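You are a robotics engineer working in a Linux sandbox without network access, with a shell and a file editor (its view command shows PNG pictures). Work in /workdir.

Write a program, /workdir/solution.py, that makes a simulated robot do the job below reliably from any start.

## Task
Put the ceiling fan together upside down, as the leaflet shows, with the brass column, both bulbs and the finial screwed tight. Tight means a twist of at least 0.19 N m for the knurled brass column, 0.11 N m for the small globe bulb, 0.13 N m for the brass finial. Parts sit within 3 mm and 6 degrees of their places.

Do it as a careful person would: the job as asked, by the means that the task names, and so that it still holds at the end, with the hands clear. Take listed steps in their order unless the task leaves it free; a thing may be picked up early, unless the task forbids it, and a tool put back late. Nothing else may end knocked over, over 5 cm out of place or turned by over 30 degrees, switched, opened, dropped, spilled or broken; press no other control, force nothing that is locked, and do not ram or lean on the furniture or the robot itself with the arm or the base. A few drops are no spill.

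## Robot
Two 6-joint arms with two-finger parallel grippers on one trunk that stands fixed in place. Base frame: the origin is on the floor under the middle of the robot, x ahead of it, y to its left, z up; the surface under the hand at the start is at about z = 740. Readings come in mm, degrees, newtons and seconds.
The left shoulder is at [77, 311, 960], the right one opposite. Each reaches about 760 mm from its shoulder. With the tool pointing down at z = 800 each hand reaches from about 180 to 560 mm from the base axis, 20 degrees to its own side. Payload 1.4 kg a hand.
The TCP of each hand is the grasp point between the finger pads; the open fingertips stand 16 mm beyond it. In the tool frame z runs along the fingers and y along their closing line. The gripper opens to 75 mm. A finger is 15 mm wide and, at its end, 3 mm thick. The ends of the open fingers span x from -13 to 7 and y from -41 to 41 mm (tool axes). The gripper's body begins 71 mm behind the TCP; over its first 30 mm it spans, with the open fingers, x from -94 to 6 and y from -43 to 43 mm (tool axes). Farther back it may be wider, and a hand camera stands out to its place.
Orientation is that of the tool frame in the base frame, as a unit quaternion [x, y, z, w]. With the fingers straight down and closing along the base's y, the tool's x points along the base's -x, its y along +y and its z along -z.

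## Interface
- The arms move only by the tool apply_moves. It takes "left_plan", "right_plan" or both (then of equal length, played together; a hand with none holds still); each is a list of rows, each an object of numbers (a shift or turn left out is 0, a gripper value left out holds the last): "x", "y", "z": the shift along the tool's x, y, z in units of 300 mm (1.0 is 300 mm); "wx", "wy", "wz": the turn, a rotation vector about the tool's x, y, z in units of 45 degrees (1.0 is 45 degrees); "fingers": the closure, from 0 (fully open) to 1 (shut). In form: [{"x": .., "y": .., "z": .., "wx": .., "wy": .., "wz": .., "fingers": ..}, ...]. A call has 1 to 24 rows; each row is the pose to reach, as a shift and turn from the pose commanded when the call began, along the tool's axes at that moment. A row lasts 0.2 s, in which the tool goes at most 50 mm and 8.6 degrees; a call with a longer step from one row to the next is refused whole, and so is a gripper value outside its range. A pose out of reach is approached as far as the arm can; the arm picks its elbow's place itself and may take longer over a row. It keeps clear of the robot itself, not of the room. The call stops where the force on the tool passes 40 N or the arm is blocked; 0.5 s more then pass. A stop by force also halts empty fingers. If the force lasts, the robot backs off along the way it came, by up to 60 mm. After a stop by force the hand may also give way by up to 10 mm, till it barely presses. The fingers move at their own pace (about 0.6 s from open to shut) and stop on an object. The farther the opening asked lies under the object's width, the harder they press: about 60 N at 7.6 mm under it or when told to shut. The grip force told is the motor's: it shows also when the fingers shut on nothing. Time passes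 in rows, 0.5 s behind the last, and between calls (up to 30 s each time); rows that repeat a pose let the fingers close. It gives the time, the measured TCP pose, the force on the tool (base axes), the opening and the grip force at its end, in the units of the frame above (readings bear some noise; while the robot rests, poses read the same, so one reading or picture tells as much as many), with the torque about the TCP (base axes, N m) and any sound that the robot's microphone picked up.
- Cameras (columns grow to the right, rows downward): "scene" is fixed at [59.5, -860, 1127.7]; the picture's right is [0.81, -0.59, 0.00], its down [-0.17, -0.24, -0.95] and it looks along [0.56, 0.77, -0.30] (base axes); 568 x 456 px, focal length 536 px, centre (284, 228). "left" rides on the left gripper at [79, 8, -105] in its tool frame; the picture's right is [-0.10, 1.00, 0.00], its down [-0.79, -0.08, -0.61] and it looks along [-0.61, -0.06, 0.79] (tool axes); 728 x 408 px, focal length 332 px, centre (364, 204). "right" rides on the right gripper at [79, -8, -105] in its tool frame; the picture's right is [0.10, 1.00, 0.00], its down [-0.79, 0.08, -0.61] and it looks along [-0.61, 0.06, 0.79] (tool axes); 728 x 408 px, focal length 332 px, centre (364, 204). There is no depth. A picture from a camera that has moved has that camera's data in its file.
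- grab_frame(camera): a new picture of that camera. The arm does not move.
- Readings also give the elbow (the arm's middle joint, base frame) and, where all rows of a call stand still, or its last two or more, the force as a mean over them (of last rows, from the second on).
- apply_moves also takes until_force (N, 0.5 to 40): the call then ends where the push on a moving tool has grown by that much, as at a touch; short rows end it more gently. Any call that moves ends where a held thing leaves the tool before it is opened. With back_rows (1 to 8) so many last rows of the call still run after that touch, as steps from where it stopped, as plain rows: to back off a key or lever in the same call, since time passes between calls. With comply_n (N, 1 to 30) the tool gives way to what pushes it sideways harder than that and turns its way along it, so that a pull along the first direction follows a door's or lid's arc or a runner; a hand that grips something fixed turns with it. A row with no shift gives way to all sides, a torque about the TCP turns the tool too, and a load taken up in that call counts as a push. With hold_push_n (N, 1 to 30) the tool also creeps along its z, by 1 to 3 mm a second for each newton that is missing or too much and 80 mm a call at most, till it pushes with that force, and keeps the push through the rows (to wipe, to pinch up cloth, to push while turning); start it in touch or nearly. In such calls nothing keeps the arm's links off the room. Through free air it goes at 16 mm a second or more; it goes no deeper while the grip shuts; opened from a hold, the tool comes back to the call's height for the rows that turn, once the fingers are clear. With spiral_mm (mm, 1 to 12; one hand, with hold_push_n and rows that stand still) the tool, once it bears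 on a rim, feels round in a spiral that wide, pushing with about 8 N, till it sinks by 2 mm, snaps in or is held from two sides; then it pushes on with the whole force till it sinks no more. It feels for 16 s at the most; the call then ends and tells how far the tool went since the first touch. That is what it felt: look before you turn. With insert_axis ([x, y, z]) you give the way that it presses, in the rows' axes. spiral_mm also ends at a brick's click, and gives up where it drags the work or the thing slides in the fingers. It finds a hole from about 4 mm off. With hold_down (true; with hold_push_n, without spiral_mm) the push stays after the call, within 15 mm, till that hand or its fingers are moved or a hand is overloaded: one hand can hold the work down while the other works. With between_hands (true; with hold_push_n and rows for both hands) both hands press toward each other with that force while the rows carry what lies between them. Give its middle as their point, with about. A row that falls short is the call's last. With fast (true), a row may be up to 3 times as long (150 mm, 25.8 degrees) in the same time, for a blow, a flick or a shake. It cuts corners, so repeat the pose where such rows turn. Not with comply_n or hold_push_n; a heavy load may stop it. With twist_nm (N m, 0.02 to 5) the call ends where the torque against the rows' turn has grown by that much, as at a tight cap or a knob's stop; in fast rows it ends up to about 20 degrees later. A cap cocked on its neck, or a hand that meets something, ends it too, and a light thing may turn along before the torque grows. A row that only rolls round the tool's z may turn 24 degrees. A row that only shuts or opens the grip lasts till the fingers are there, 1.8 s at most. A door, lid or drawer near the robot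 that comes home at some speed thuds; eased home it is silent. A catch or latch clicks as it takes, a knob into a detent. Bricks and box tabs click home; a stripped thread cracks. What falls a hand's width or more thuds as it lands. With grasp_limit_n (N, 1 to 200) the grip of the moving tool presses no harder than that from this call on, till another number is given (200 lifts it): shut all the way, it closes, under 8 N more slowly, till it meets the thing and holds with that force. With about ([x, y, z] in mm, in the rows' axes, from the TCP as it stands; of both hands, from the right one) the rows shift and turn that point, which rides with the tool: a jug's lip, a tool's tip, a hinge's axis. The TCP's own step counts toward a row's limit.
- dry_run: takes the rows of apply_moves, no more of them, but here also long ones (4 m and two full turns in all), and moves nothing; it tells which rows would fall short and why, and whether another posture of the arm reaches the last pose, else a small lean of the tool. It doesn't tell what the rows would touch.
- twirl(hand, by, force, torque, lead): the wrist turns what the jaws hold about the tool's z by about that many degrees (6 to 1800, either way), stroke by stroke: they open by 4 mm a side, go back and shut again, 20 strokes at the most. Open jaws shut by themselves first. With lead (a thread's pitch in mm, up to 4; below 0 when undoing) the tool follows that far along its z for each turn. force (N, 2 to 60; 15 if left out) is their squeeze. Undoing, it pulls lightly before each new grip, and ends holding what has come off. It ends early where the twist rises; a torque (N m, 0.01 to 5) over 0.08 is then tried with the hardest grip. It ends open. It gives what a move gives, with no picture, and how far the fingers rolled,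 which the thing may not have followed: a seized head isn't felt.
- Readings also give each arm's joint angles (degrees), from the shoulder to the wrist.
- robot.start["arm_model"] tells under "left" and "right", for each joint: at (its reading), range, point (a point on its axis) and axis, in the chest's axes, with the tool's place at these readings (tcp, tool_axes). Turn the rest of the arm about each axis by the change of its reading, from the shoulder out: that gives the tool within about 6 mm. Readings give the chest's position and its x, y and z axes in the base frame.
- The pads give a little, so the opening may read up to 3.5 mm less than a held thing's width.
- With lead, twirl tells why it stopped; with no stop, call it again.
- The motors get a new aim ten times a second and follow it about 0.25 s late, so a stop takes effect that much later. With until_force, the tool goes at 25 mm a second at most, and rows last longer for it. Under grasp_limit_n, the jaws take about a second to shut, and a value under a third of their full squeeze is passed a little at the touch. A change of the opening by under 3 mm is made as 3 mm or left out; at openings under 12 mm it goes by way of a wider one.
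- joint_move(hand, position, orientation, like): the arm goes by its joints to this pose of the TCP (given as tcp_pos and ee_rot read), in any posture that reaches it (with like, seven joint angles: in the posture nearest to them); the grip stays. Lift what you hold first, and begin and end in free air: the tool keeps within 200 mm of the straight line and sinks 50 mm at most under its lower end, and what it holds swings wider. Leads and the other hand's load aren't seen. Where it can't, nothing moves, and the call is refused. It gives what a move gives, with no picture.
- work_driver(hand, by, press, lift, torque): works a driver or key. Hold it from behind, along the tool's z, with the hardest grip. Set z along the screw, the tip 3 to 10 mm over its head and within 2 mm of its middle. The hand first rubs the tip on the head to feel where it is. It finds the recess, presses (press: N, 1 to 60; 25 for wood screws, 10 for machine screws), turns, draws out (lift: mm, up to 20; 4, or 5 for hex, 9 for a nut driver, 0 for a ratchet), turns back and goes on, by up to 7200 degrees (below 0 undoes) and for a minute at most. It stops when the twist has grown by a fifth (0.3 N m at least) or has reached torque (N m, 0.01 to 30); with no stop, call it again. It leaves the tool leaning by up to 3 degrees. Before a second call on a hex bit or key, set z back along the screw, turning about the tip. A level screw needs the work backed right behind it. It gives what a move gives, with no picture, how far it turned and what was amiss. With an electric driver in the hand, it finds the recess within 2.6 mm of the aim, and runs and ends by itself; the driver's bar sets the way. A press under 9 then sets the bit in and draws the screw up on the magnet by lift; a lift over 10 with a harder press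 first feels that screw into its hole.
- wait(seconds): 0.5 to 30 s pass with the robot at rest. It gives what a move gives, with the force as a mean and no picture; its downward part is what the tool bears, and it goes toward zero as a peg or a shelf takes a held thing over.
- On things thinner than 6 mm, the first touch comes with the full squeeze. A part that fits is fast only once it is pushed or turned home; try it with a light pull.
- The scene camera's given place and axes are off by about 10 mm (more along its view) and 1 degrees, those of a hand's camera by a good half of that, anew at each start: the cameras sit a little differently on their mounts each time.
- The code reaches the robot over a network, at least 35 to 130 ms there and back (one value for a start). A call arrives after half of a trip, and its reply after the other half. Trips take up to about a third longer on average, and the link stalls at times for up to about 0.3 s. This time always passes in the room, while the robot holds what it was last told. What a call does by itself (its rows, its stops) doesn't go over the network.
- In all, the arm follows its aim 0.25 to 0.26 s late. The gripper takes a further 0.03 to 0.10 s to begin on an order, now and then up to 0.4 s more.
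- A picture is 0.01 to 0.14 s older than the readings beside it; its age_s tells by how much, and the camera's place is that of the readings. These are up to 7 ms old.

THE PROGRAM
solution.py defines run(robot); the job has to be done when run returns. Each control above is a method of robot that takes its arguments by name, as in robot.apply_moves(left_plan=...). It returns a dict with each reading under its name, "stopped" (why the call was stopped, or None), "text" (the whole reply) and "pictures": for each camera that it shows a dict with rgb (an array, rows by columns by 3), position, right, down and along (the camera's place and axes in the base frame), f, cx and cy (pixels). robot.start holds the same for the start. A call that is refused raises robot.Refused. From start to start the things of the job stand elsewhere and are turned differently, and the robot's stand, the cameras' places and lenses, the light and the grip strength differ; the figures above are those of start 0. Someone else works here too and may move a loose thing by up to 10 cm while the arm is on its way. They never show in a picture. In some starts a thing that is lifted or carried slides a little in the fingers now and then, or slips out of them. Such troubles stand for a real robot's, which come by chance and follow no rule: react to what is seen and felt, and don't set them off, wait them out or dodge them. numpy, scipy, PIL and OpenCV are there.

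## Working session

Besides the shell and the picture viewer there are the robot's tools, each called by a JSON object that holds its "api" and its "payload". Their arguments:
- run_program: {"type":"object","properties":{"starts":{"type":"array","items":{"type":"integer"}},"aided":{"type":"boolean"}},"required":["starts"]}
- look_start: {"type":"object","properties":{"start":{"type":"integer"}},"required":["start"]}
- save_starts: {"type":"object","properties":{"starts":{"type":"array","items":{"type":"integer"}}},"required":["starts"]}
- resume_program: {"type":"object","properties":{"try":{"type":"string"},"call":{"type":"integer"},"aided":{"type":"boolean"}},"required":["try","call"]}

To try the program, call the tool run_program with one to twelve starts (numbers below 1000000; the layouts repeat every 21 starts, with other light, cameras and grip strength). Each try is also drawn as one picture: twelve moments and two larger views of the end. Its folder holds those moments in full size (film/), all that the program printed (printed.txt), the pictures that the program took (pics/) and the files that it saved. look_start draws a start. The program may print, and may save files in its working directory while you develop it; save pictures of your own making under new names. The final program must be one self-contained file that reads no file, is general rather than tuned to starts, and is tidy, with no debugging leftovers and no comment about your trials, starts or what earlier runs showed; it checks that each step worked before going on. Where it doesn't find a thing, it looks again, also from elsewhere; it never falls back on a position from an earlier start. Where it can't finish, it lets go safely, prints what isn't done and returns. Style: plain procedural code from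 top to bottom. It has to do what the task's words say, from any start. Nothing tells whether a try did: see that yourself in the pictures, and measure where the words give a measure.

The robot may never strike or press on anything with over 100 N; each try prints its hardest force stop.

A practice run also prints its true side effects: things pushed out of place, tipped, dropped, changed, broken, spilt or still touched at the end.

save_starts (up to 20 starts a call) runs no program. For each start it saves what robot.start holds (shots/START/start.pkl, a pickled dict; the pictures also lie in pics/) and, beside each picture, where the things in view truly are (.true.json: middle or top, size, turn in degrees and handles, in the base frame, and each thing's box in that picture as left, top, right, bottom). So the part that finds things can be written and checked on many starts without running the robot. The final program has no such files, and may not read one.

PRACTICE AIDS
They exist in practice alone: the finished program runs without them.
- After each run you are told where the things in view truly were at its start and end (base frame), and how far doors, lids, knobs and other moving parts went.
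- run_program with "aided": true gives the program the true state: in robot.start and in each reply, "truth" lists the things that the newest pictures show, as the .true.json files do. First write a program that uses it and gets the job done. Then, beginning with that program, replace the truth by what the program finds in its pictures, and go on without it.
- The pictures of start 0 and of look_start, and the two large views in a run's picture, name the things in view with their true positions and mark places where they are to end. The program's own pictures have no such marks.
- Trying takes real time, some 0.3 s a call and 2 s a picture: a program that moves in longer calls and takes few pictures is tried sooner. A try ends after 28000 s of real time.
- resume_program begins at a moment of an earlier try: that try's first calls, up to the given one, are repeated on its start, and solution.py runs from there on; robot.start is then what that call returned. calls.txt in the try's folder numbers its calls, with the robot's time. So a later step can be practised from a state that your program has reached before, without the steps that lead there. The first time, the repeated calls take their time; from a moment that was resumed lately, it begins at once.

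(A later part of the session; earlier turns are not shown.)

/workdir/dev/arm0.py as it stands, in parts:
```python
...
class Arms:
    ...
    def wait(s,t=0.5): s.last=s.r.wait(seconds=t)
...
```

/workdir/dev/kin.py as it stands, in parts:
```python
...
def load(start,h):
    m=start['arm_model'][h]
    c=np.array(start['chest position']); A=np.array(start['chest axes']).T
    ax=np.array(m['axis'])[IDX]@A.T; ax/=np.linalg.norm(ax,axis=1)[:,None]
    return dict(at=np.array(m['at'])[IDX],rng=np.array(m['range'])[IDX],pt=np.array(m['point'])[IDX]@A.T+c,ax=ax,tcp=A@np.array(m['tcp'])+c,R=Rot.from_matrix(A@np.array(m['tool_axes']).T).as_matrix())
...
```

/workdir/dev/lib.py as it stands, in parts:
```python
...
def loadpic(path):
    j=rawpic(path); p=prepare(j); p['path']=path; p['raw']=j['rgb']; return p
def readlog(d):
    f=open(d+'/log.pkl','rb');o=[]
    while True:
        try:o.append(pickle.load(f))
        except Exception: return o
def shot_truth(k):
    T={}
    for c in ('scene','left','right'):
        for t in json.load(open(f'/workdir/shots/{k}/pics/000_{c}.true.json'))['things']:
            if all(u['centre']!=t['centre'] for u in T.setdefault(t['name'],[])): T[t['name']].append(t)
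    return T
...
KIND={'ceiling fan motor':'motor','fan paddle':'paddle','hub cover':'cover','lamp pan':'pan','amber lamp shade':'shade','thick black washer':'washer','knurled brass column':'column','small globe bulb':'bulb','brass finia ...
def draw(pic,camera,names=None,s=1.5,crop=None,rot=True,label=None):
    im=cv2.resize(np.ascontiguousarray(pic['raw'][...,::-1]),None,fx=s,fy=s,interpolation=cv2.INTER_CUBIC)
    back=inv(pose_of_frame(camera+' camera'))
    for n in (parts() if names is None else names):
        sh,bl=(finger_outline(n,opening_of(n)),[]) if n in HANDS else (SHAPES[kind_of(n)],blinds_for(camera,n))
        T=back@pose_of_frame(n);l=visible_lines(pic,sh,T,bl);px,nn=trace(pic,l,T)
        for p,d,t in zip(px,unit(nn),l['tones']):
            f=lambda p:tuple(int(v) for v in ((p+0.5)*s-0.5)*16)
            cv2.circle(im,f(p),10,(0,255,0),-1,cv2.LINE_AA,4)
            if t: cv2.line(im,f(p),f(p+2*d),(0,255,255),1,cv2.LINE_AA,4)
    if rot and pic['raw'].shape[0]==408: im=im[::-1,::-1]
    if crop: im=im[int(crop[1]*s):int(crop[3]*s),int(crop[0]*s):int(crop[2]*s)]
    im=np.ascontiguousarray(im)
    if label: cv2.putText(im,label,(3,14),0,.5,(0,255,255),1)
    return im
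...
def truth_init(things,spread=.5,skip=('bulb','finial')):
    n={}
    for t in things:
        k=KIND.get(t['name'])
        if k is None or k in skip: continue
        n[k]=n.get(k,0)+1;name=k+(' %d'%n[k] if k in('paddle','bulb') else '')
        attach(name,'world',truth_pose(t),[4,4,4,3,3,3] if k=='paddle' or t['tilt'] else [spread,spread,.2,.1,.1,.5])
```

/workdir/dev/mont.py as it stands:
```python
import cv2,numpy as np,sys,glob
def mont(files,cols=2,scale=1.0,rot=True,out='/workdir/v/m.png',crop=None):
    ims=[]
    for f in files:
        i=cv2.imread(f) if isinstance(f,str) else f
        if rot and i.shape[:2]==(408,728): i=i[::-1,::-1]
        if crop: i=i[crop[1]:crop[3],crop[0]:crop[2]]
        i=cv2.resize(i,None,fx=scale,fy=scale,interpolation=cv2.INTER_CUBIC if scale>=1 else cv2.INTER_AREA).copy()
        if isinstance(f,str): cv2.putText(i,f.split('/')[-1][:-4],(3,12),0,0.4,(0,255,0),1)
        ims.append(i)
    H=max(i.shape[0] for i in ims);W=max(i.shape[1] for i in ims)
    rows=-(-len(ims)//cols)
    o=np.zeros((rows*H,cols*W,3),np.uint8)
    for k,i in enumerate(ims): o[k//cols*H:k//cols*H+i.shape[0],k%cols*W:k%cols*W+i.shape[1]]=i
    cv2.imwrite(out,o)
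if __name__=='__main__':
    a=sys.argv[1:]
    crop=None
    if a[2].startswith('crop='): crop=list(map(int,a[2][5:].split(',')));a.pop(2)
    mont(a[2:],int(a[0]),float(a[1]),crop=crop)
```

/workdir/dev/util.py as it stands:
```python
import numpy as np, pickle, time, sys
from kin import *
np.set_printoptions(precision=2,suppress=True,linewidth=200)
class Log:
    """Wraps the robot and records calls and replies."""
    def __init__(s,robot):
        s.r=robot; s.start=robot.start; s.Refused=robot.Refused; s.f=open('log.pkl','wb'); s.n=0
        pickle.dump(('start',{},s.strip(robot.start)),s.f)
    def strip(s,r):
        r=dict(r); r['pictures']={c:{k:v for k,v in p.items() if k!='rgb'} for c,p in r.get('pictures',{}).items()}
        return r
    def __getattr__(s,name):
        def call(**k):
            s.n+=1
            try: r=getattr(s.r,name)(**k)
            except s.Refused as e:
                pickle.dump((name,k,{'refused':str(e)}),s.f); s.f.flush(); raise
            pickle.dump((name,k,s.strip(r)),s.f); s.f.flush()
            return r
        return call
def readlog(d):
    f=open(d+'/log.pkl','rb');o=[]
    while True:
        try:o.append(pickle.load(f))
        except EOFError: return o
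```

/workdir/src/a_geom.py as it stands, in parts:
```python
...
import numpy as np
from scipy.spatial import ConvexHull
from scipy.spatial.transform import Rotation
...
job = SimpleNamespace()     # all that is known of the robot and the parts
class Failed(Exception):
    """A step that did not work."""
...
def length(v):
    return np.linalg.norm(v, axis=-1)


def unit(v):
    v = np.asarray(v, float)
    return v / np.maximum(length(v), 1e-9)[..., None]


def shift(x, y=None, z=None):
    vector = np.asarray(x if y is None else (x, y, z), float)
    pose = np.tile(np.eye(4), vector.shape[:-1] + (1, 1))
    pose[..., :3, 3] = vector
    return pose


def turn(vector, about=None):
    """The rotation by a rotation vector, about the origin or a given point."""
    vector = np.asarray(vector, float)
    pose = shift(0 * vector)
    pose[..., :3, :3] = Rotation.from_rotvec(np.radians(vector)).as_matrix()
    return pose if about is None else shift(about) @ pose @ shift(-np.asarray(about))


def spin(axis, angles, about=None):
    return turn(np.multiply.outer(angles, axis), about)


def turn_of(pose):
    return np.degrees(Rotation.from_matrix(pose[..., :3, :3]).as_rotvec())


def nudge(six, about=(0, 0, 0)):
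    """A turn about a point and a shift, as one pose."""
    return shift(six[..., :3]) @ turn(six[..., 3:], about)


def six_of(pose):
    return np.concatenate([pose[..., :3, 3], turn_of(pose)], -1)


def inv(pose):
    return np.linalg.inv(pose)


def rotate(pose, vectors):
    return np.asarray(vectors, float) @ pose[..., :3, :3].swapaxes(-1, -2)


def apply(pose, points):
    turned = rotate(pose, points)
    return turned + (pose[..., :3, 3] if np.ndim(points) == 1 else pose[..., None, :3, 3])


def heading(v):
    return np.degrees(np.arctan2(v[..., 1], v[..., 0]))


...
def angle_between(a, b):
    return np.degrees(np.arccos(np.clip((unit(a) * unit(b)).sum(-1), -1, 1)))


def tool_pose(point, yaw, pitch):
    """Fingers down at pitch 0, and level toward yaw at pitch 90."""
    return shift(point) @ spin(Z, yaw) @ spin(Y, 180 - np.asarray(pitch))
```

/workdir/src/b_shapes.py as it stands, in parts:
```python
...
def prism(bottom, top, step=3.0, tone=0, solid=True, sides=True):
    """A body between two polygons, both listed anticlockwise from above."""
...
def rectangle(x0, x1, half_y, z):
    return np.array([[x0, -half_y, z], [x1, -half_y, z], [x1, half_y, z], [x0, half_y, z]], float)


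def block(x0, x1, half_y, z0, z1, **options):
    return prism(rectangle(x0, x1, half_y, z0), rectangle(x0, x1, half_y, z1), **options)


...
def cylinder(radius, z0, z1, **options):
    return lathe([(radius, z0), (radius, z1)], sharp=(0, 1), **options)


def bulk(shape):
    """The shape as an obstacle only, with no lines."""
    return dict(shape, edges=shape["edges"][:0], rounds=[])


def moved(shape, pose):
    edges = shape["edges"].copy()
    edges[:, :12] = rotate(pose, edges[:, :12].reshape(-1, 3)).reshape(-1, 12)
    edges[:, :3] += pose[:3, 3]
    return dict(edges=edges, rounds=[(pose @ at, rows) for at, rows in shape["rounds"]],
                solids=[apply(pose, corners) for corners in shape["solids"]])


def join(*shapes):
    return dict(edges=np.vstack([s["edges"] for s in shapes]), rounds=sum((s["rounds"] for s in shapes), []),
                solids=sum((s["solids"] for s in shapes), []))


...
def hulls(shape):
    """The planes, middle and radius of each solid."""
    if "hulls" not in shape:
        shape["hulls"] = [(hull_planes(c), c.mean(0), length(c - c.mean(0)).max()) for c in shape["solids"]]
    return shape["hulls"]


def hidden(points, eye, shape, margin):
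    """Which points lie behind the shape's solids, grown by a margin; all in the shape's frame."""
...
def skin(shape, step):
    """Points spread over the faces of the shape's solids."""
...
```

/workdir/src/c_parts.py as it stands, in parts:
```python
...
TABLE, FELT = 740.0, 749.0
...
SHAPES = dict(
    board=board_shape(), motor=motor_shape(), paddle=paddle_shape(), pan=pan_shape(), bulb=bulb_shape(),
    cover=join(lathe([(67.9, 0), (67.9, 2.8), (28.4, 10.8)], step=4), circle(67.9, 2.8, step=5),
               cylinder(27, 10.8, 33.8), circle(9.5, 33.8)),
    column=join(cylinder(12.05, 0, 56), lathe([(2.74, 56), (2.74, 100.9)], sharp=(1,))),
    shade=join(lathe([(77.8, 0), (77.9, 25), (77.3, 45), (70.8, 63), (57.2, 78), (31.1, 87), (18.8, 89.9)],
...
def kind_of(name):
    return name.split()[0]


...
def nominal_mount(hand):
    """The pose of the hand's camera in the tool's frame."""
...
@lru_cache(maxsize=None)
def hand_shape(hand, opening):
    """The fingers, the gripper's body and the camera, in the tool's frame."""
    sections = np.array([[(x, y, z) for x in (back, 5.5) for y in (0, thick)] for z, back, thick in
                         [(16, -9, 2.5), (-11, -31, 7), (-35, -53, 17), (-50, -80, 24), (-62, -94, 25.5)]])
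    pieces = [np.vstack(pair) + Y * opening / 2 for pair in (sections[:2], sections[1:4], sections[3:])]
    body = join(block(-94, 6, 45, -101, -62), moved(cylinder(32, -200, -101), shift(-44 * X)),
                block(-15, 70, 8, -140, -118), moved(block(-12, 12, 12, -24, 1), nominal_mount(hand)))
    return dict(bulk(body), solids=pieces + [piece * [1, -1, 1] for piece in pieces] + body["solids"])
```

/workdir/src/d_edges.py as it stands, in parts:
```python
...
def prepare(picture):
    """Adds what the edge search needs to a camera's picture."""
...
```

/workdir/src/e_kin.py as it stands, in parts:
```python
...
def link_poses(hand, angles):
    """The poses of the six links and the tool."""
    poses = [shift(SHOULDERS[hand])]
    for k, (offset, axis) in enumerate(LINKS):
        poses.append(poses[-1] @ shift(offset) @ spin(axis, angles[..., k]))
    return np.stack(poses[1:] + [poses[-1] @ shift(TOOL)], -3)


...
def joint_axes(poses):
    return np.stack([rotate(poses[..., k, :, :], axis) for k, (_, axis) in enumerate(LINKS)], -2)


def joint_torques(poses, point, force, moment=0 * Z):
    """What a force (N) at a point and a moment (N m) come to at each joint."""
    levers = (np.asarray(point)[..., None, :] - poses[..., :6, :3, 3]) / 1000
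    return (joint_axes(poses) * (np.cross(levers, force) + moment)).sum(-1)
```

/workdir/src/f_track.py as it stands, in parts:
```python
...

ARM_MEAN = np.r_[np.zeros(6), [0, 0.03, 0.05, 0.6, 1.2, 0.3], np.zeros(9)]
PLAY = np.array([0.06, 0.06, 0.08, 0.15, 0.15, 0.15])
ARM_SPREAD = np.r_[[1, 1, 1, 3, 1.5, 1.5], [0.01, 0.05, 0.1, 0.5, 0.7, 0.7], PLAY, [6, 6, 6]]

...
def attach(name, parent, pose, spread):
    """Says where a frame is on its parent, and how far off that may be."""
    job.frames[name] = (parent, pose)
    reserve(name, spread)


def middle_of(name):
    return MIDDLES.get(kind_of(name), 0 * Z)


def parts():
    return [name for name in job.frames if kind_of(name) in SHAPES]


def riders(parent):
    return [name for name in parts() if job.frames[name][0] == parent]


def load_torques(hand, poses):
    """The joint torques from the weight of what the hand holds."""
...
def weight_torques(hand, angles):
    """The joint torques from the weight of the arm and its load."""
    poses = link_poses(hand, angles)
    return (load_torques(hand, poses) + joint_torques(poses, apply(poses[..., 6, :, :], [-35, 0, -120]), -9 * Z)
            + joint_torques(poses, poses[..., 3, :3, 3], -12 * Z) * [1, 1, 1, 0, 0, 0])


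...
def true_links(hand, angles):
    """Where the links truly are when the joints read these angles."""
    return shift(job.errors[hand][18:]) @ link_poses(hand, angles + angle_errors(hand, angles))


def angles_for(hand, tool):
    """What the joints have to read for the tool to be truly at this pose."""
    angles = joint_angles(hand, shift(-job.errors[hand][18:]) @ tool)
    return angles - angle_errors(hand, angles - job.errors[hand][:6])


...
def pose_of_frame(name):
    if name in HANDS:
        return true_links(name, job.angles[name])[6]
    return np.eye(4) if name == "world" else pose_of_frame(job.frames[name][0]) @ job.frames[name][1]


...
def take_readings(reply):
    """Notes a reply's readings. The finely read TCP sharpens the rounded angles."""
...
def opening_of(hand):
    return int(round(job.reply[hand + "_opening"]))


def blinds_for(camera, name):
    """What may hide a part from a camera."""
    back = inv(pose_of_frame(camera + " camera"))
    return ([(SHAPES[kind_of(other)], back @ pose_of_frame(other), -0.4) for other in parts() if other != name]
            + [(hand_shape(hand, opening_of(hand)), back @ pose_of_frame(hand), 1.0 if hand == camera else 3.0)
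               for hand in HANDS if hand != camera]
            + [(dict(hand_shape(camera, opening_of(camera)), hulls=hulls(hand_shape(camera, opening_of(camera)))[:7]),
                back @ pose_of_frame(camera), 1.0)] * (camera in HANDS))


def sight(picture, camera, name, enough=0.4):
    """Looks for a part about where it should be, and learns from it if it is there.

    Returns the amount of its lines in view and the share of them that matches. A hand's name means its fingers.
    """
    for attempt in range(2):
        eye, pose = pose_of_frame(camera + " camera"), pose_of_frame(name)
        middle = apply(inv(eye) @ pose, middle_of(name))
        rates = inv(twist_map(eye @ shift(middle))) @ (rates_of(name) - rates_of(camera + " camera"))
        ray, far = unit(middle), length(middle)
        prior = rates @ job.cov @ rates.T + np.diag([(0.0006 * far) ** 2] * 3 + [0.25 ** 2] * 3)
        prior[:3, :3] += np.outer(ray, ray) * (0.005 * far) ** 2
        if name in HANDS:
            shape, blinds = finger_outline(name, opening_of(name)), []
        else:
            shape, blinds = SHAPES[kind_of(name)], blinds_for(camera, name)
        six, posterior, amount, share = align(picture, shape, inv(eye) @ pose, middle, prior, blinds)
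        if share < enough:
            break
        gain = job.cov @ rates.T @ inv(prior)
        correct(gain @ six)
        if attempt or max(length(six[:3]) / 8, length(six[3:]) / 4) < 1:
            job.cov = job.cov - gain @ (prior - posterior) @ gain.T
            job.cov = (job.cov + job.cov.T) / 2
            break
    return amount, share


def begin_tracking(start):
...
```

View /workdir/v/m.png

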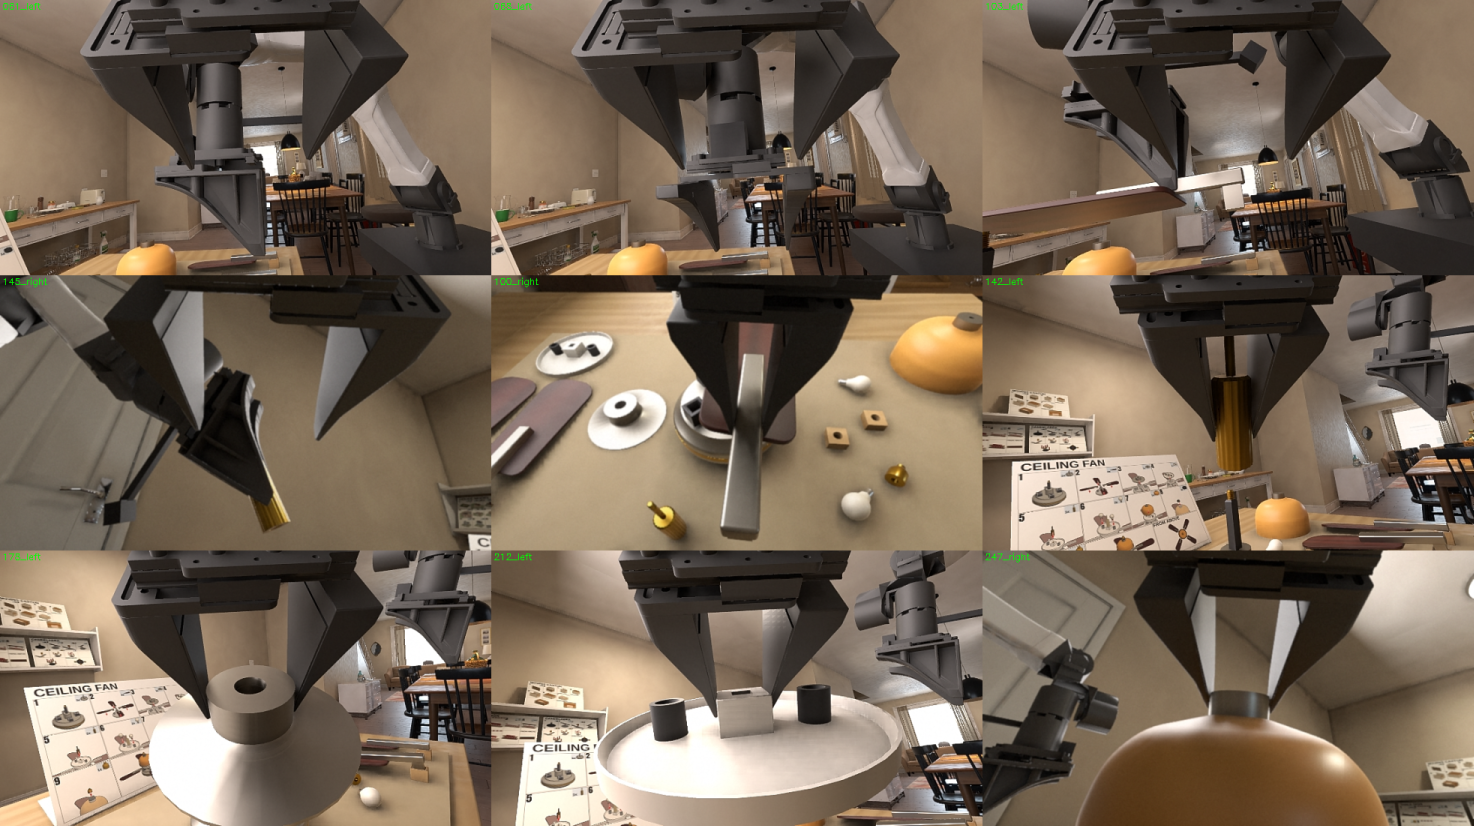

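```bash
cd /workdir && python - <<'EOF'
s=open('src/c_parts.py').read()
s=s.replace('''    body = join(block(-94, 6, 45, -101, -62), moved(cylinder(32, -200, -101), shift(-44 * X)),
                block(-15, 70, 8, -140, -118), moved(block(-12, 12, 12, -24, 1), nominal_mount(hand)))
    return dict(bulk(body), solids=pieces + [piece * [1, -1, 1] for piece in pieces] + body["solids"])
''','''    body = block(-94, 6, 45, -101, -62)
    return dict(bulk(body), solids=pieces + [piece * [1, -1, 1] for piece in pieces] + body["solids"])


def wrist_shape(hand):
    """The gripper's motor and the camera on its rod, in the tool's frame."""
    return bulk(join(moved(cylinder(32, -200, -101), shift(-44 * X)), block(-15, 85, 10, -140, -115),
                     moved(block(-12, 12, 12, -24, -1.5), nominal_mount(hand))))


WRISTS = {hand: wrist_shape(hand) for hand in ("left", "right")}
ARM_SHAPES = {1: bulk(block(-35, 35, 45, 0, 300)), 3: bulk(block(-80, 35, 38, -30, 105)),
              2: bulk(prism(rectangle(-95, 35, 45, -35), rectangle(-95, -25, 42, 280)))}
''').replace('''def hand_shape(hand, opening):
    """The fingers, the gripper's body and the camera, in the tool's frame."""''','''def gripper_shape(opening):
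    """The fingers and the gripper's body, in the tool's frame."""''')
open('src/c_parts.py','w').write(s)
s=open('src/f_track.py').read()
a=s.index('def blinds_for');b=s.index('def sight(')
s=s[:a]+'''def bodies_of(hand, opening=None):
    """The shapes that move with an arm, each with the number of its link and its pose on that link."""
    gripper = gripper_shape(opening_of(hand) if opening is None else int(opening))
    return ([(shape, link, np.eye(4)) for link, shape in [*ARM_SHAPES.items(), (6, WRISTS[hand]), (6, gripper)]]
            + [(SHAPES[kind_of(name)], 6, job.frames[name][1]) for name in riders(hand)])


def arm_shapes(hand):
    links = true_links(hand, job.angles[hand])
    return [(shape, links[link] @ pose) for shape, link, pose in bodies_of(hand)[:5]]


def blinds_for(camera, name):
    """What may hide a part from a camera, in the base frame."""
    blinds = [(SHAPES[kind_of(other)], pose_of_frame(other), -0.4) for other in parts() if other != name]
    for hand in HANDS:
        blinds += [(*arm_shapes(hand)[4], 1.0)] if hand == camera else [(*body, 2.0) for body in arm_shapes(hand)]
    return blinds


'''+s[b:]
s=s.replace('''            shape, blinds = SHAPES[kind_of(name)], blinds_for(camera, name)
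''','''            shape = SHAPES[kind_of(name)]
            blinds = [(other, inv(eye) @ at, margin) for other, at, margin in blinds_for(camera, name)]
''')
s=s.replace('''ARM_MEAN = np.r_[np.zeros(6), [0, 0.03, 0.05, 0.6, 1.2, 0.3], np.zeros(9)]''','''ARM_MEAN = np.r_[np.zeros(6), [0, 0.02, 0.04, 0.5, 1.2, 0.3], np.zeros(9)]''')
s=s.replace('''np.r_[[1, 1, 1, 3, 1.5, 1.5], [0.01, 0.05, 0.1, 0.5, 0.7, 0.7], PLAY, [6, 6, 6]]''','''np.r_[[0.5, 0.6, 0.6, 3, 1.5, 2], [0.01, 0.04, 0.08, 0.3, 0.7, 0.5], PLAY, [8, 6, 6]]''')
open('src/f_track.py','w').write(s)
s=open('dev/lib.py').read()
s=s.replace("blinds_for(camera,n))\n","[(a,back@b,c) for a,b,c in blinds_for(camera,n)])\n")
open('dev/lib.py','w').write(s)
EOF
cat > src/g_room.py <<'EOF'


# ---------------------------------------------------------------- room to move
# Scenes are lists of (shape, pose) that an arm has to keep clear of.

PEDESTAL = bulk(block(-200, 160, 500, 600, 870))
SIDE_WALL = bulk(block(0, 1200, 200, TABLE, 900))


def other_hand(hand):
    return HANDS[hand == "left"]


def on_hand(name):
    parent = job.frames[name][0]
    return parent in HANDS or parent != "world" and on_hand(parent)


def scene_of(without=(), arm=None):
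    """The standing parts, what lies beyond the board's sides and back, and an arm with its load."""
    scene = [(SHAPES[kind_of(name)], pose_of_frame(name)) for name in parts()
             if name not in without and (not on_hand(name) or job.frames[name][0] == arm)]
    board = pose_of_frame("board") if "board" in job.frames else shift(560, -25, FELT)
    scene += [(FELT_BODY, board), (PEDESTAL, np.eye(4)), (SIDE_WALL, shift(0, board[1, 3] + 880, 0)),
              (SIDE_WALL, shift(0, board[1, 3] - 880, 0)), (SIDE_WALL, shift(board[0, 3] + 560, -600, 0) @ spin(Z, 90))]
    return scene + (arm_shapes(arm) if arm else [])


def skin_of(shape):
    if "skin" not in shape:
        shape["skin"] = skin(shape, 30 if any(shape is link for link in ARM_SHAPES.values()) else 9)
    return shape["skin"]


def gaps(points, scene, reach):
    """For each row of points, its least distance to the scene and the table, up to reach."""
    least = np.minimum(points[..., 2].min(1) - TABLE, reach)
    rows, points = np.repeat(np.arange(len(points)), points.shape[1]), points.reshape(-1, 3)
    order = np.argsort(points[:, 2])
    rows, points = rows[order], points[order]
    for shape, pose in scene:
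        corners = apply(pose, np.vstack(shape["solids"]))
        low, high = corners.min(0) - reach, corners.max(0) + reach
        below = points[:np.searchsorted(points[:, 2], high[2])]
        near = np.flatnonzero(((below > low) & (below < high)).all(1))
        local = apply(inv(pose), points[near])
        for planes, middle, radius in hulls(shape) if len(near) else []:
            close = np.flatnonzero(length(local - middle) < radius + reach)
            np.minimum.at(least, rows[near[close]], (local[close] @ planes[:, :3].T + planes[:, 3]).max(1))
    return least


def clearance(hand, angles, scene, opening=None, loaded=True, reach=30):
    """The room that the arm has, with or without its load, in each of these postures."""
    links = true_links(hand, np.reshape(angles, (-1, 6)))
    bodies = bodies_of(hand, opening)[1:None if loaded else 5]
    points = np.concatenate([apply(links[:, link] @ pose, skin_of(shape)) for shape, link, pose in bodies], 1)
    return gaps(points.astype(np.float32), scene, reach).reshape(np.shape(angles)[:-1])


def leeway(angles):
    """How far a posture is from the joints' limits."""
    return np.minimum(angles - LOWEST, HIGHEST - angles).min(-1)


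def between(a, b, step):
    """Postures from a to b, without a, at most step degrees apart."""
    count = int(np.abs(b - a).max() / step) + 1
    return a + (b - a) * np.arange(1, count + 1)[:, None] / count


def straight(a, b, step=4.0):
    """Poses on the straight way from a to b, without a."""
    way, swing = b[:3, 3] - a[:3, 3], turn_of(b @ inv(a))
    count = int(max(length(way), 2 * length(swing)) / step) + 1
    part = np.arange(1, count + 1)[:, None] / count
    return shift(way * part) @ turn(swing * part, a[:3, 3]) @ a


def route(hand, goal):
    """A path of postures to the goal that keeps clear of everything, by a lazily checked road map."""
    scene, ends = scene_of(arm=other_hand(hand)), np.array([job.angles[hand], goal])
    room = clearance(hand, ends, scene)
    tools = true_links(hand, ends)[:, 6]
    lifted = angles_for(hand, shift(np.outer([25, 50, 90, 150], Z))[:, None] @ tools).reshape(-1, 6)
    dice = np.random.default_rng(0)
    around = ends[0] + dice.random((160, 1)) * (ends[1] - ends[0]) + dice.normal(size=(160, 6)) * 18 - [0, 18, 0, 0, 0, 0]
    nodes, checked = ends, set()
    for more in (ends[:0], lifted, around[:40], around[40:]):
        more = more[leeway(more) > -5].clip(LOWEST, HIGHEST)
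        nodes = np.vstack([nodes, more[clearance(hand, more, scene) > 15] if len(more) else more])
        costs = 10 + length((nodes[:, None] - nodes) * [1.5, 1.5, 1.2, 0.7, 0.7, 0.5])
        for _ in range(40):
            for a, b in [pair for pair, free in checked if not free]:
                costs[a, b] = costs[b, a] = np.inf
            before = dijkstra(costs, indices=1, return_predecessors=True)[1]
            if before[0] < 0:
                break
            stops = [0]
            while stops[-1] != 1:
                stops.append(before[stops[-1]])
            for pair in zip(stops, stops[1:]):
                if (pair, True) not in checked:
                    path = between(*nodes[list(pair)], 2.5)
                    away = length(true_links(hand, path)[:, None, 6, :3, 3] - tools[:, :3, 3])
                    needed = np.minimum(20, (room - 2 + 0.15 * away).min(1))
                    checked.add((pair, bool((clearance(hand, path, scene, reach=20) >= needed).all())))
                    if (pair, False) in checked:
                        break
            else:
                return nodes[stops[1:]]
    raise Failed("no free way for the %s arm" % hand)
EOF
cat > src/h_move.py <<'EOF'


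# ---------------------------------------------------------------- moving the soft arms
# A joint is a spring with friction, so its aim has to lead the wanted angle: by the friction
# in the direction of motion, by its speed, and by the torque that it is to give.

STIFFNESS = np.array([1.4, 1.4, 1.4, 0.175, 0.175, 0.175])      # N m per degree
FRICTION = np.array([0.48, 1.3, 1.15, 0.9, 0.7, 0.76])          # degrees
LEAD = np.array([0.06, 0.06, 0.06, 0.2, 0.24, 0.24])            # seconds
ROW = 0.2                                                       # seconds


def tool_of(hand):
    return pose_of_frame(hand)


def aim_at_rest(hand):
    """Makes the commanded pose known again, by commanding the one that the hand has."""
    pose = link_poses(hand, job.angles[hand])[6]
    job.aims[hand] = pose
    try:
        take_readings(job.robot.joint_move(hand=hand, position=pose[:3, 3].tolist(),
                                           orientation=Rotation.from_matrix(pose[:3, :3]).as_quat().tolist()))
    except job.robot.Refused:
        pass


def play(hand, aims, **options):
    """Sends joint aims as rows, adding rows where a step would be too long."""
    poses = [job.aims[hand]]
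    for pose in link_poses(hand, np.clip(aims, LOWEST - [0, 0, 7, 0, 0, 0], HIGHEST))[:, 6]:
        step = six_of(inv(poses[-1]) @ pose)
        count = int(max(length(step[:3]) / 48, length(step[3:]) / 8.3)) + 1
        poses += [poses[-1] @ nudge(step * k / count) for k in range(1, count)] + [pose]
    for first in range(1, len(poses), 24):
        rows = six_of(inv(poses[first - 1]) @ np.array(poses[first:first + 24])) / [300, 300, 300, 45, 45, 45]
        plan = [dict(zip(("x", "y", "z", "wx", "wy", "wz"), row)) for row in rows.tolist()]
        take_readings(job.robot.apply_moves(**{hand + "_plan": plan}, **options))
        job.aims[hand] = poses[first + len(plan) - 1]
        if job.reply["stopped"]:
            reason = job.reply["stopped"]
            aim_at_rest(hand)
            raise Failed("the %s arm was stopped: %s" % (hand, reason))


def holding_aims(hand, angles, push=0 * Z, twist=0.0):
    """The aims at which the joints bear the load, and press with a force and a twist about the vertical."""
    poses = link_poses(hand, angles)
    torques = joint_torques(poses, poses[..., 6, :3, 3], push, twist * Z) - load_torques(hand, poses)
    return angles + torques / STIFFNESS


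def follow(hand, path, pace=1.0, push=0 * Z, twist=0.0):
    """Moves through a path of postures, easing in and out, and leaves the joints at rest."""
    corners = np.vstack([job.angles[hand], path])
    path = np.vstack([corners[0]] + [between(a, b, 2.0) for a, b in zip(corners, corners[1:])])
    tools = link_poses(hand, path)[:, 6]
    steps = six_of(inv(tools[:-1]) @ tools[1:])
    rows = np.maximum.reduce([length(steps[:, :3]) / 34, length(steps[:, 3:]) / 6.5, np.abs(np.diff(path, axis=0)).max(1) / 8])
    gone = np.r_[0, np.cumsum(rows + 1e-6)] / pace
    count = int(gone[-1]) + 2
    speed = np.minimum(np.minimum(np.arange(count) + 0.7, np.arange(count)[::-1] + 0.5) / 2, 1)
    marks = np.r_[0, np.cumsum(speed)] / speed.sum() * gone[-1]
    angles = np.array([np.interp(marks, gone, joint) for joint in path.T]).T
    moves = np.diff(angles, axis=0)
    sides = np.clip(moves * min(count, 6) / 0.12, -1, 1)
    ahead = (moves + np.vstack([moves[1:], np.zeros(6)])) / 2 / ROW
    aims = holding_aims(hand, angles[1:], push, twist)
    moving = aims + FRICTION * sides
    play(hand, np.vstack([moving + LEAD * ahead, moving[-1], moving[-1], aims[-1]]))


def slide(hand, tool, pace=0.5, **pressing):
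    """Moves the tool straight to a pose."""
    follow(hand, angles_for(hand, straight(tool_of(hand), tool)), pace, **pressing)


def travel(hand, angles):
    if np.abs(angles - job.angles[hand]).max() > 0.5:
        follow(hand, route(hand, angles))


def pause(seconds=0.5):
    take_readings(job.robot.wait(seconds=seconds))


def set_fingers(hand, opening, squeeze=200):
    take_readings(job.robot.apply_moves(**{hand + "_plan": [dict(fingers=1 - opening / 75)]}, grasp_limit_n=squeeze))


def look(camera, *names):
    """Takes a picture and sights the named parts in it; tells for each how much of it was in view, and matched."""
    picture = prepare(job.robot.grab_frame(camera=camera)["pictures"][camera])
    return {name: sight(picture, camera, name) for name in names if name in job.frames}


def viewpoint(hand, target, score, scene, distances=(190, 250, 320, 400), pitches=(15, 35, 50, 65)):
    """A posture from which the hand's camera has a free view of the target points, and that scores well."""
    middle = target.mean(0)
    yaw, pitch, distance = (a.ravel() for a in np.meshgrid(
        heading(middle - SHOULDERS[hand]) + np.arange(-75, 76, 15), pitches, distances))
    tools = tool_pose(0 * Z, yaw, pitch)
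    eyes = middle - rotate(tools, [-0.37, 0, 0.93]) * distance[:, None]
    tools[:, :3, 3] = eyes - rotate(tools, job.frames[hand + " camera"][1][:3, 3])
    angles = angles_for(hand, tools)
    scores = score(eyes) - np.abs(angles - job.angles[hand]).max(1) / 400
    order = np.flatnonzero(leeway(angles) > 4)
    best = (-np.inf, None)
    for k in order[np.argsort(-scores[order])][:60]:
        if scores[k] > best[0] and clearance(hand, angles[k], scene) >= 25:
            behind = np.zeros(len(target), bool)
            for shape, pose in scene:
                behind |= hidden(apply(inv(pose), target), apply(inv(pose), eyes[k]), shape, -0.5)
            best = max(best, (scores[k] - 2 * behind.mean(), angles[k]), key=lambda pair: pair[0])
    return best[1]
EOF
python - <<'EOF'
s=open('/workdir/src/a_geom.py').read()
s=s.replace("from scipy.spatial import ConvexHull","from scipy.sparse.csgraph import dijkstra\nfrom scipy.spatial import ConvexHull")
open('/workdir/src/a_geom.py','w').write(s)
s=open('/workdir/src/g_room.py').read()
s=s.replace('''SIDE_WALL = bulk(''','''FELT_BODY = bulk(block(-245, 245, 520, -30, 0))
SIDE_WALL = bulk(''')
open('/workdir/src/g_room.py','w').write(s)
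EOF
cat > dev/u6.py <<'EOF'
from lib import *
s=pickle.load(open('../shots/1/start.pkl','rb'));begin_tracking(s);truth_init(sum(shot_truth(1).values(),[]))
t=time.time();sc=scene_of(arm='left');print(clearance('right',job.angles['right'],sc),time.time()-t)
print([len(skin_of(b[0])) for b in bodies_of('right')],{k:len(skin_of(v)) for k,v in SHAPES.items()})
t=time.time();print(clearance('right',job.angles['right']+np.zeros((50,6)),sc)[0],time.time()-t)
for T in (tool_pose([650,-200,790],10,50),tool_pose([420,-100,790],100,0),tool_pose([480,30,800],30,40)):
    g=angles_for('right',T);t=time.time();print(g,leeway(g),clearance('right',g,sc));r=route('right',g);print(r,time.time()-t);job.angles['right']=g
t=time.time();m=pose_of_frame('motor');q=viewpoint('left',apply(m,[[0,0,175],[8,0,165],[-8,0,165]]),lambda e:-length(e-m[:3,3])/200,scene_of(arm='right'));print(q,true_links('left',q)[6],time.time()-t)
EOF
cd dev && python u6.py
```

```text
30.0 0.032271623611450195
[140, 82, 176, 564, 716] {'board': 252, 'motor': 1206, 'paddle': 431, 'pan': 368, 'bulb': 68, 'cover': 337, 'column': 104, 'shade': 1000, 'washer': 16, 'finial': 32}
30.0 0.01929640769958496
[ 9.54 53.27 83.52 -7.59 -0.35 -0.29] 61.522803880701915 19.355213Traceback (most recent call last):
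  File "/workdir/dev/u6.py", line 7, in <module>
    g=angles_for('right',T);t=time.time();print(g,leeway(g),clearance('right',g,sc));r=route('right',g);print(r,time.time()-t);job.angles['right']=g
                                                                                       ~~~~~^^^^^^^^^^^
  File "/workdir/src/g_room.py", line 86, in route
    lifted = angles_for(hand, shift(np.outer([25, 50, 90, 150], Z))[:, None] @ tools).reshape(-1, 6)
             ~~~~~~~~~~^^^^^^^^^^^^^^^^^^^^^^^^^^^^^^^^^^^^^^^^^^^^^^^^^^^^^^^^^^^^^^
  File "/workdir/src/f_track.py", line 70, in angles_for
    angles = joint_angles(hand, shift(-job.errors[hand][18:]) @ tool)
  File "/workdir/src/e_kin.py", line 25, in joint_angles
    axes = spin(Z, -swing) @ tool
           ~~~~^^^^^^^^^^^
  File "/workdir/src/a_geom.py", line 46, in spin
    return turn(np.multiply.outer(angles, axis), about)
  File "/workdir/src/a_geom.py", line 41, in turn
    pose[..., :3, :3] = Rotation.from_rotvec(np.radians(vector)).as_matrix()
                        ~~~~~~~~~~~~~~~~~~~~^^^^^^^^^^^^^^^^^^^^
  File "scipy/spatial/transform/_rotation.pyx", line 1280, in scipy.spatial.transform._rotation.Rotation.from_rotvec
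ValueError: Expected `rot_vec` to have shape (3,) or (N, 3), got (4, 2, 3)
```

```bash
cd /workdir && python - <<'EOF'
s=open('src/a_geom.py').read()
s=s.replace('''    pose[..., :3, :3] = Rotation.from_rotvec(np.radians(vector)).as_matrix()
''','''    matrices = Rotation.from_rotvec(np.radians(vector.reshape(-1, 3))).as_matrix()
    pose[..., :3, :3] = matrices.reshape(vector.shape + (3,))
''')
open('src/a_geom.py','w').write(s)
EOF
cd dev && python u6.py
```

```text
30.0 0.0322265625
[140, 82, 176, 564, 716] {'board': 252, 'motor': 1206, 'paddle': 431, 'pan': 368, 'bulb': 68, 'cover': 337, 'column': 104, 'shade': 1000, 'washer': 16, 'finial': 32}
30.0 0.014190673828125
[ 9.54 53.27 83.52 -7.59 -0.35 -0.29] 61.522803880701915 19.355213
[[ 9.54 53.27 83.52 -7.59 -0.35 -0.29]] 0.02347588539123535
[ 34.63  44.38  86.88  48.4    0.09 -65.37] 39.596325636812054 8.468642
[[  9.54  40.57  69.99  18.62  -0.35  -0.29]
 [ 34.63  37.35  77.25  65.04   0.09 -65.37]
 [ 34.63  44.38  86.88  48.4    0.09 -65.37]] 0.34323620796203613
[39.44 43.74 92.66  3.28  6.08  7.26] 70.66124731666288 -10.8901415
[[ 34.63  41.91  85.01  52.74   0.09 -65.37]
 [ 39.44  35.24  84.81  19.62   6.08   7.26]
 [ 39.44  43.74  92.66   3.28   6.08   7.26]] 0.11478757858276367
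[-4.3  31.07 82.65 36.76 61.47 57.74] [[ -0.08   0.98   0.17 524.02]
 [  0.42   0.18  -0.89 137.25]
 [ -0.91  -0.    -0.42 965.38]
 [  0.     0.     0.     1.  ]] 0.07379531860351562
```

```bash
cd /workdir && cat > dev/hooks.py <<'EOF'
"""Development hooks: logging of looks and moves. exec'd into the program's globals."""
import copy
DEV=SimpleNamespace(f=None,n=0,save=True)
def say(*a):
    if DEV.f is None: DEV.f=open('trace.txt','w')
    print('%6.1f'%job.reply['t'],*a,file=DEV.f,flush=True)
def tilt_of(T): return angle_between(T[:3,2],Z)
def state(h):
    r=job.reply;return 'F %s M %s o %.1f g %.0f'%(np.array(r.get(h+'_mean force',r[h+'_contact_force'])).round(1),np.array(r[h+'_torque']),r[h+'_opening'],r[h+'_grasp_force'])
def snapshot(): return {k:copy.deepcopy(v) for k,v in vars(job).items() if k not in('robot','reply')}|{'reply':{k:v for k,v in job.reply.items() if k!='pictures'}}
_sight=sight
def sight(picture,camera,name,*a,**k):
    before=pose_of_frame(name);eye=pose_of_frame(camera+' camera');out=_sight(picture,camera,name,*a,**k)
    m=middle_of(name);d=apply(inv(pose_of_frame(camera+' camera'))@pose_of_frame(name),m)-apply(inv(eye)@before,m)
    DEV.seen.append('%s %d/%.2f%s'%(name,out[0],out[1],d.round(1)));return out
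DEV.seen=[]
_look=look
def look(camera,*names,**k):
    DEV.seen=[];before=snapshot();out=_look(camera,*names,**k);DEV.n+=1
    say('  look#%d'%DEV.n,camera,'; '.join(DEV.seen))
    after=snapshot();after['cov']=None;before['cov']=before['cov'].astype(np.float32)
    with open('looks.pkl','ab') as f: pickle.dump((DEV.n,camera,names,before,after),f)
    return out
_follow=follow
def follow(hand,path,*a,**k):
    q0=job.angles[hand];_follow(hand,path,*a,**k);path=np.reshape(path,(-1,6))
    with open('moves.pkl','ab') as f: pickle.dump((hand,q0,path,a,k,job.angles[hand],weight_torques(hand,job.angles[hand]),riders(hand)),f)
EOF
cat > dev/show.py <<'EOF'
"""show.py run look-numbers [scale] [cols] [crop]"""
from lib import *
def looks(run):
    d='/workdir/runs/'+run;f=open(d+'/looks.pkl','rb');o=[]
    files={c:sorted([p for p in glob.glob(d+'/pics/*_%s.png'%c)],key=lambda f:int(os.path.basename(f).split('_')[0])) for c in ('left','right','scene')}
    grabs=[(k['camera'],r['pictures'][k['camera']]['position']) for n,k,r in readlog(d) if n=='grab_frame'];pos={}
    for c in files:
        mine=[p for cc,p in grabs if cc==c];have=[(p,json.load(open(p[:-4]+'.json'))['position']) for p in files[c][1:]];out=[]
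        for p in mine:
            hit=[i for i,(_,q) in enumerate(have) if np.abs(np.array(p)-q).max()<.06]
            out.append(have[hit[0]][0] if hit else None)
            if hit: have=have[hit[0]+1:]
        files[c]=out
    while True:
        try: e=pickle.load(f)
        except Exception: return o
        o.append((*e,files[e[1]].pop(0) if files[e[1]] else None))
def restore(s):
    for k,v in s.items(): setattr(job,k,copy.deepcopy(v))
    if job.cov is not None: job.cov=job.cov.astype(float)
import copy
if __name__=='__main__':
    L=looks(sys.argv[1]);ims=[];a=sys.argv[3:];s=float(a[0]) if a else .7;crop=eval(a[2]) if len(a)>2 else None
    for n in eval('['+sys.argv[2]+']'):
        e=L[abs(n)-1];restore(e[4]);ims.append(draw(loadpic(e[5]),e[1],[x for x in e[2] if x in job.frames] if n>0 else [],s=s,crop=crop,label='%d %s'%(n,e[1])))
    mont(ims,int(a[1]) if len(a)>1 else 3,1,rot=False)
EOF
cat > dev/exp1.py <<'EOF'
GRIP=dict(cover=(26,(-3,0,6),72,40),pan=(18.5,(-3,0,5),48,50),shade=(100.5,(-1,0,8),62,40),washer=(7.5,(0,0,12),55,25),column=(36,(-5,0,0),48,40),finial=(11,(-1,0,9),45,30),bulb=(38.6,(-3,0,3),52,20),motor=(125,(-4,0,3),40,200))
def upright(name,yaw,pitch):
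    z,pad,o,f=GRIP[kind_of(name)];return tool_pose(apply(pose_of_frame(name),z*Z),yaw,pitch)@shift(-np.array(pad))
def home(h): travel(h,angles_for(h,tool_pose([300,SHOULDERS[h][1]*1.1,1020],0,15)))
def miss(h,T): return six_of(inv(shift(T[:3,3]))@tool_of(h)@inv(T)@shift(T[:3,3])).round(1)
def take(h,name,G,opening,squeeze,lift=40):
    rel=inv(pose_of_frame(name))@G;back=unit(Z-.7*G[:3,2]);set_fingers(h,opening)
    travel(h,angles_for(h,shift(back*55)@G));look(h,name,'board','motor')
    slide(h,shift(back*18)@pose_of_frame(name)@rel);look(h,name)
    G=pose_of_frame(name)@rel;slide(h,G,.3);say('at',name,miss(h,G))
    if length(miss(h,G)[:3])>2.5: slide(h,G,.3);say('at',name,miss(h,G))
    look(h,name);set_fingers(h,0,squeeze);say('gripped',state(h))
    if name=='motor': return
    hold=inv(tool_of(h))@pose_of_frame(name);attach(name,h,hold,[1.5,1.5,1.5,2,3,2])
    slide(h,shift(0,0,lift)@tool_of(h),.3);say('lifted',state(h));look(h,name);say('in hand',six_of(inv(hold)@job.frames[name][1]).round(1))
def watch(h,point,r=8,elev=10):
    o=other_hand(h);own=unit(pose_of_frame(h+' camera')[:3,3]-point)
    target=point+np.array([[0,0,0],[r,0,0],[-r,0,0],[0,r,0],[0,-r,0],[0,0,r],[0,0,2*r]])
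    q=viewpoint(o,target,lambda e:-length(e-point)/300-np.abs(unit(e-point)@own)-np.abs(np.degrees(np.arcsin(unit(e-point)[:,2]))-elev)/60,scene_of(arm=h))
    if opening_of(o)<70: set_fingers(o,75)
    travel(o,q)
def creep(h,change,drag,preload=0):
    q=job.angles[h];s=np.sign(change)*(np.abs(change)>.04);goal=holding_aims(h,q+change*np.abs(s));f=drag[(s>0).astype(int),np.arange(6)]
    play(h,[goal+s*f+change*[0,0,0,.6,.6,.6]+preload]+[goal+s*f+preload]*2+[goal+preload])
    drag[(s>0).astype(int),np.arange(6)]=np.clip(f+.7*s*(q+change-job.angles[h]),.6*FRICTION,1.7*FRICTION)
def goal_for(name,seat,round_):
    goal=pose_of_frame('motor')@seat
    if round_: goal=goal@spin(Z,heading((inv(goal)@pose_of_frame(name))[:3,0]))
    return goal
def offset(name,seat,round_,tip=0*Z):
    g=goal_for(name,seat,round_)@shift(tip);return six_of(inv(g)@pose_of_frame(name)@shift(tip))*1
def off_w(name,seat,round_,tip=0*Z):
    g=goal_for(name,seat,round_);o=offset(name,seat,round_,tip);return np.r_[rotate(g,o[:3]),rotate(g,o[3:])].round(1)
def both(h,name,refs):
    look(h,name,*refs);look(other_hand(h),name,*refs)
def line_up(h,name,seat,round_,refs,tip=0*Z,hover=8,tol=.4):
    drag=np.array([FRICTION,FRICTION])
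    for k in range(3):
        slide(h,shift(0,0,hover)@goal_for(name,seat,round_)@inv(job.frames[name][1]),.3);both(h,name,refs);o=off_w(name,seat,round_,tip);say('coarse',o)
        if length(o[:2])<3 and length(o[3:])<1.2 and o[2]>hover-3: break
    for k in range(10):
        P=true_links(h,job.angles[h]);p=apply(pose_of_frame(name),tip);J=np.radians(np.cross(joint_axes(P),p-P[:6,:3,3])).T
        d=np.linalg.solve(J[:,[1,3,4]],apply(goal_for(name,seat,round_),tip)-p);e=J[:2,3:5]@d[1:]
        say('fine',off_w(name,seat,round_,tip),e)
        if length(e)<tol:
            if k and not seen: both(h,name,refs);seen=True;continue
            return J,drag
        creep(h,np.r_[0,0,0,d[1:]*(length(J[:2,3:5].T*d[1:,None])>tol/2),0],drag);seen=False
    return J,drag
def enter(h,name,seat,round_,refs,depth,tip=0*Z,**k):
    J,drag=line_up(h,name,seat,round_,refs,tip,**k);o=off_w(name,seat,round_,tip)
    creep(h,np.array([0,-(o[2]+depth)/J[2,1],0,0,0,0]),drag);say('entered?',off_w(name,seat,round_,tip),state(h));both(h,name,refs);say('   seen',off_w(name,seat,round_,tip))
def let_go(h,name,opening,seat,refs):
    set_fingers(h,opening);attach(name,'motor',inv(pose_of_frame('motor'))@pose_of_frame(name),[1,1,4,2,2,2]);both(h,name,refs)
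    say('released',off_w(name,seat,kind_of(name) not in('pan','paddle')))
def leave(h): T=tool_of(h);slide(h,shift(unit(Z-.7*T[:3,2])*55)@T)
def truth(name):
    say('truth',[(t['name'],t['centre'],t['yaw'],t['tilt']) for t in job.robot.grab_frame(camera='scene').get('truth',[]) if KIND.get(t['name']) in name]);DEV.n+=1
    with open('looks.pkl','ab') as f: pickle.dump((DEV.n,'scene',(),snapshot(),snapshot()),f)
def over(h,name,seat,yaw,rise=35):
    T=shift(0,0,rise)@pose_of_frame('motor')@seat@inv(job.frames[name][1])
    if yaw is not None: T=spin(Z,yaw-heading(T[:3,1])+90,(pose_of_frame('motor')@seat)[:3,3])@T
    travel(h,angles_for(h,T))
def stack(h,name,z,pitch,yaw,pyaw,top=STUD_TOP,refs=('motor',)):
    k=kind_of(name);rnd=k!='pan'
    take(h,name,upright(name,heading(pose_of_frame(name)[:3,3]-SHOULDERS[h]) if yaw is None else yaw,pitch),*GRIP[k][2:])
    entry=shift(0,0,top)@spin(Z,0 if rnd else 90*round(heading((inv(pose_of_frame('motor'))@pose_of_frame(name))[:3,0])/90))
    over(h,name,entry,pyaw);watch(h,apply(pose_of_frame('motor'),top*Z));both(h,name,refs)
    enter(h,name,entry,rnd,refs,5)
    seat=shift(0,0,z-top)@entry
    for level in [l for l in (top-15,top-35,top-55) if l>z+8]+[z-2]:
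        slide(h,shift(0,0,level-z)@goal_for(name,seat,rnd)@inv(job.frames[name][1]),.15);say('down',level-z,off_w(name,seat,rnd),state(h))
    both(h,name,refs);say('seen',off_w(name,seat,rnd));let_go(h,name,GRIP[k][2],seat,refs);leave(h);truth([k,'motor'])
def swing(h,axis,by,pace,push,drop=0,twist=0):
    T=tool_of(h);n=int(abs(by)/3)+1;u=np.arange(1,n+1)/n
    follow(h,angles_for(h,shift(np.outer(u*drop,-Z))@spin(Z,by*u,axis)@T),pace,push=-push*Z,twist=twist)
def screw(h,name,seat,refs,yaws,pitch,strokes,push=3,opening=None,squeeze=None):
    k=kind_of(name);axis=(pose_of_frame('motor')@seat)[:3,3]
    for i in range(strokes):
        y0=heading(tool_of(h)[:3,1])-90
        follow(h,[job.angles[h]],push=-push*Z);say('pressed',off_w(name,seat,True),state(h))
        for part in (1,2):
            y=heading(tool_of(h)[:3,1])-90;want=y0+(yaws[1]-y0)*part/2
            swing(h,axis,want-y,.6,push);say(' stroke',i,'yaw %.1f of %.1f'%(heading(tool_of(h)[:3,1])-90,want),off_w(name,seat,True),state(h),job.reply['text'].split('sound')[1:])
        follow(h,[job.angles[h]]);let_go(h,name,opening or GRIP[k][2]-10,seat,refs)
        if i%2==0: truth([k,'motor'])
        ys=np.linspace(heading(tool_of(h)[:3,1])-90,yaws[0],12)[1:];follow(h,angles_for(h,upright(name,ys,pitch)),.9);say('back',miss(h,upright(name,yaws[0],pitch)))
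        set_fingers(h,0,squeeze or GRIP[k][3]);say('regripped',miss(h,upright(name,yaws[0],pitch)),state(h));attach(name,h,inv(tool_of(h))@pose_of_frame(name),[1,1,1,1,1,1])
def shove(h,goal):
    rel=inv(pose_of_frame('motor'))@tool_of(h);start=tool_of(h)
    for k in range(4):
        T=goal@rel;d=miss(h,T)
        if length(d[:2])<4 and abs(d[5])<3: break
        way=-d[:3]*[1,1,0];arc=-np.radians(d[5])*45;n=np.hypot(length(way),arc)
        slide(h,T,.35,push=(7+2*k)*way/n,twist=(.33+.08*k)*arc/n);say('shoved',miss(h,T),state(h))
    follow(h,[job.angles[h]]);set_fingers(h,40);attach('motor','world',shift(0,0,FELT-(tool_of(h)@inv(rel))[2,3])@shift((tool_of(h)@inv(rel))[:3,3])@spin(Z,heading((tool_of(h)@inv(rel))[:3,0])),[5,5,.3,.1,.1,4]);look(h,'motor');leave(h);look(h,'board','motor');say('motor',six_of(pose_of_frame('motor')));truth(['motor'])
def paddle(h,name,head,pitch=-10,at=30):
    G=pose_of_frame(name)@tool_pose([at,0,7],0,pitch)@shift(3,0,-5);take(h,name,G,42,200,45)
    m=heading(pose_of_frame('motor')[:3,0]);a=45+90*round((head-m-45)/90);seat=spin(Z,a)@shift(SOCKET_AT,0,SOCKET_TOP);entry=shift(0,0,21)@seat
    over(h,name,entry,None,25);watch(h,(pose_of_frame('motor')@seat)[:3,3]+3*Z,elev=15);both(h,name,['motor'])
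    enter(h,name,entry,False,['motor'],5,tip=-21*Z)
    for level,push in ((10,0),(0,0),(0,4),(0,8),(0,14),(0,0)):
        slide(h,shift(0,0,level)@goal_for(name,seat,False)@inv(job.frames[name][1]),.15,push=-push*Z);say('down',level,push,off_w(name,seat,False),state(h),job.reply['text'].split('sound')[1:])
    both(h,name,['motor']);say('seen',off_w(name,seat,False));let_go(h,name,40,seat,['motor']);leave(h);both(h,name,['motor']);say('left',off_w(name,seat,False));truth(['paddle','motor'])
def begin(robot):
    job.robot=Log(robot);begin_tracking(robot.start);job.aims={}
    for h in HANDS: aim_at_rest(h)
    truth_init(robot.start['truth'],2)
    if 'board' not in job.frames: attach('board','world',pose_of_frame('motor')@shift(20,0,0),[3,3,.2,.1,.1,1])
    for h,y in (('left',-35),('right',35)):
        for yaw,p in ((0,15),(y,40)):
            travel(h,angles_for(h,tool_pose([350,SHOULDERS[h][1]*.8,1000],yaw,p)));look(h,'motor','board',*[n for n in parts() if n not in('motor','board')])
EOF
cat > solution.py <<'EOF'
import sys
sys.path.insert(0,'/workdir/dev')
exec(open('/workdir/dev/lib.py').read())
for f in ('hooks','exp1'): exec(compile(open('/workdir/dev/%s.py'%f).read(),f,'exec'))
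def run(robot):
    begin(robot);k=int(os.getcwd().split('start')[-1])
    if k==1:
        stack('left','cover',COLLAR_TOP,50,None,-30)
        stack('left','pan',COLLAR_TOP+33.8,50,0,None,refs=('motor','cover'))
        h='left';take(h,'column',upright('column',heading(pose_of_frame('column')[:3,3]-SHOULDERS[h]),48),48,40)
        entry=shift(0,0,STUD_TOP);over(h,'column',entry,-5,25);watch(h,apply(pose_of_frame('motor'),STUD_TOP*Z));both(h,'column',['motor','pan'])
        enter(h,'column',entry,True,['motor','pan'],4)
        screw(h,'column',shift(0,0,160.3),['motor','pan'],(5,-65),52,10)
    else:
        h='right';m=pose_of_frame('motor');take(h,'motor',upright('motor',heading(m[:3,0]),48),40,200)
        shove(h,shift(-65,-10,0)@m)
        ps=sorted([n for n in parts() if 'paddle' in n],key=lambda n:pose_of_frame(n)[1,3])
        paddle(h,ps[1],135)
        home('left');m=pose_of_frame('motor');take(h,'motor',upright('motor',heading(m[:3,0])+90,40),40,200)
        shove(h,m@spin(Z,-90))
EOF
```

```text
(no output)
```

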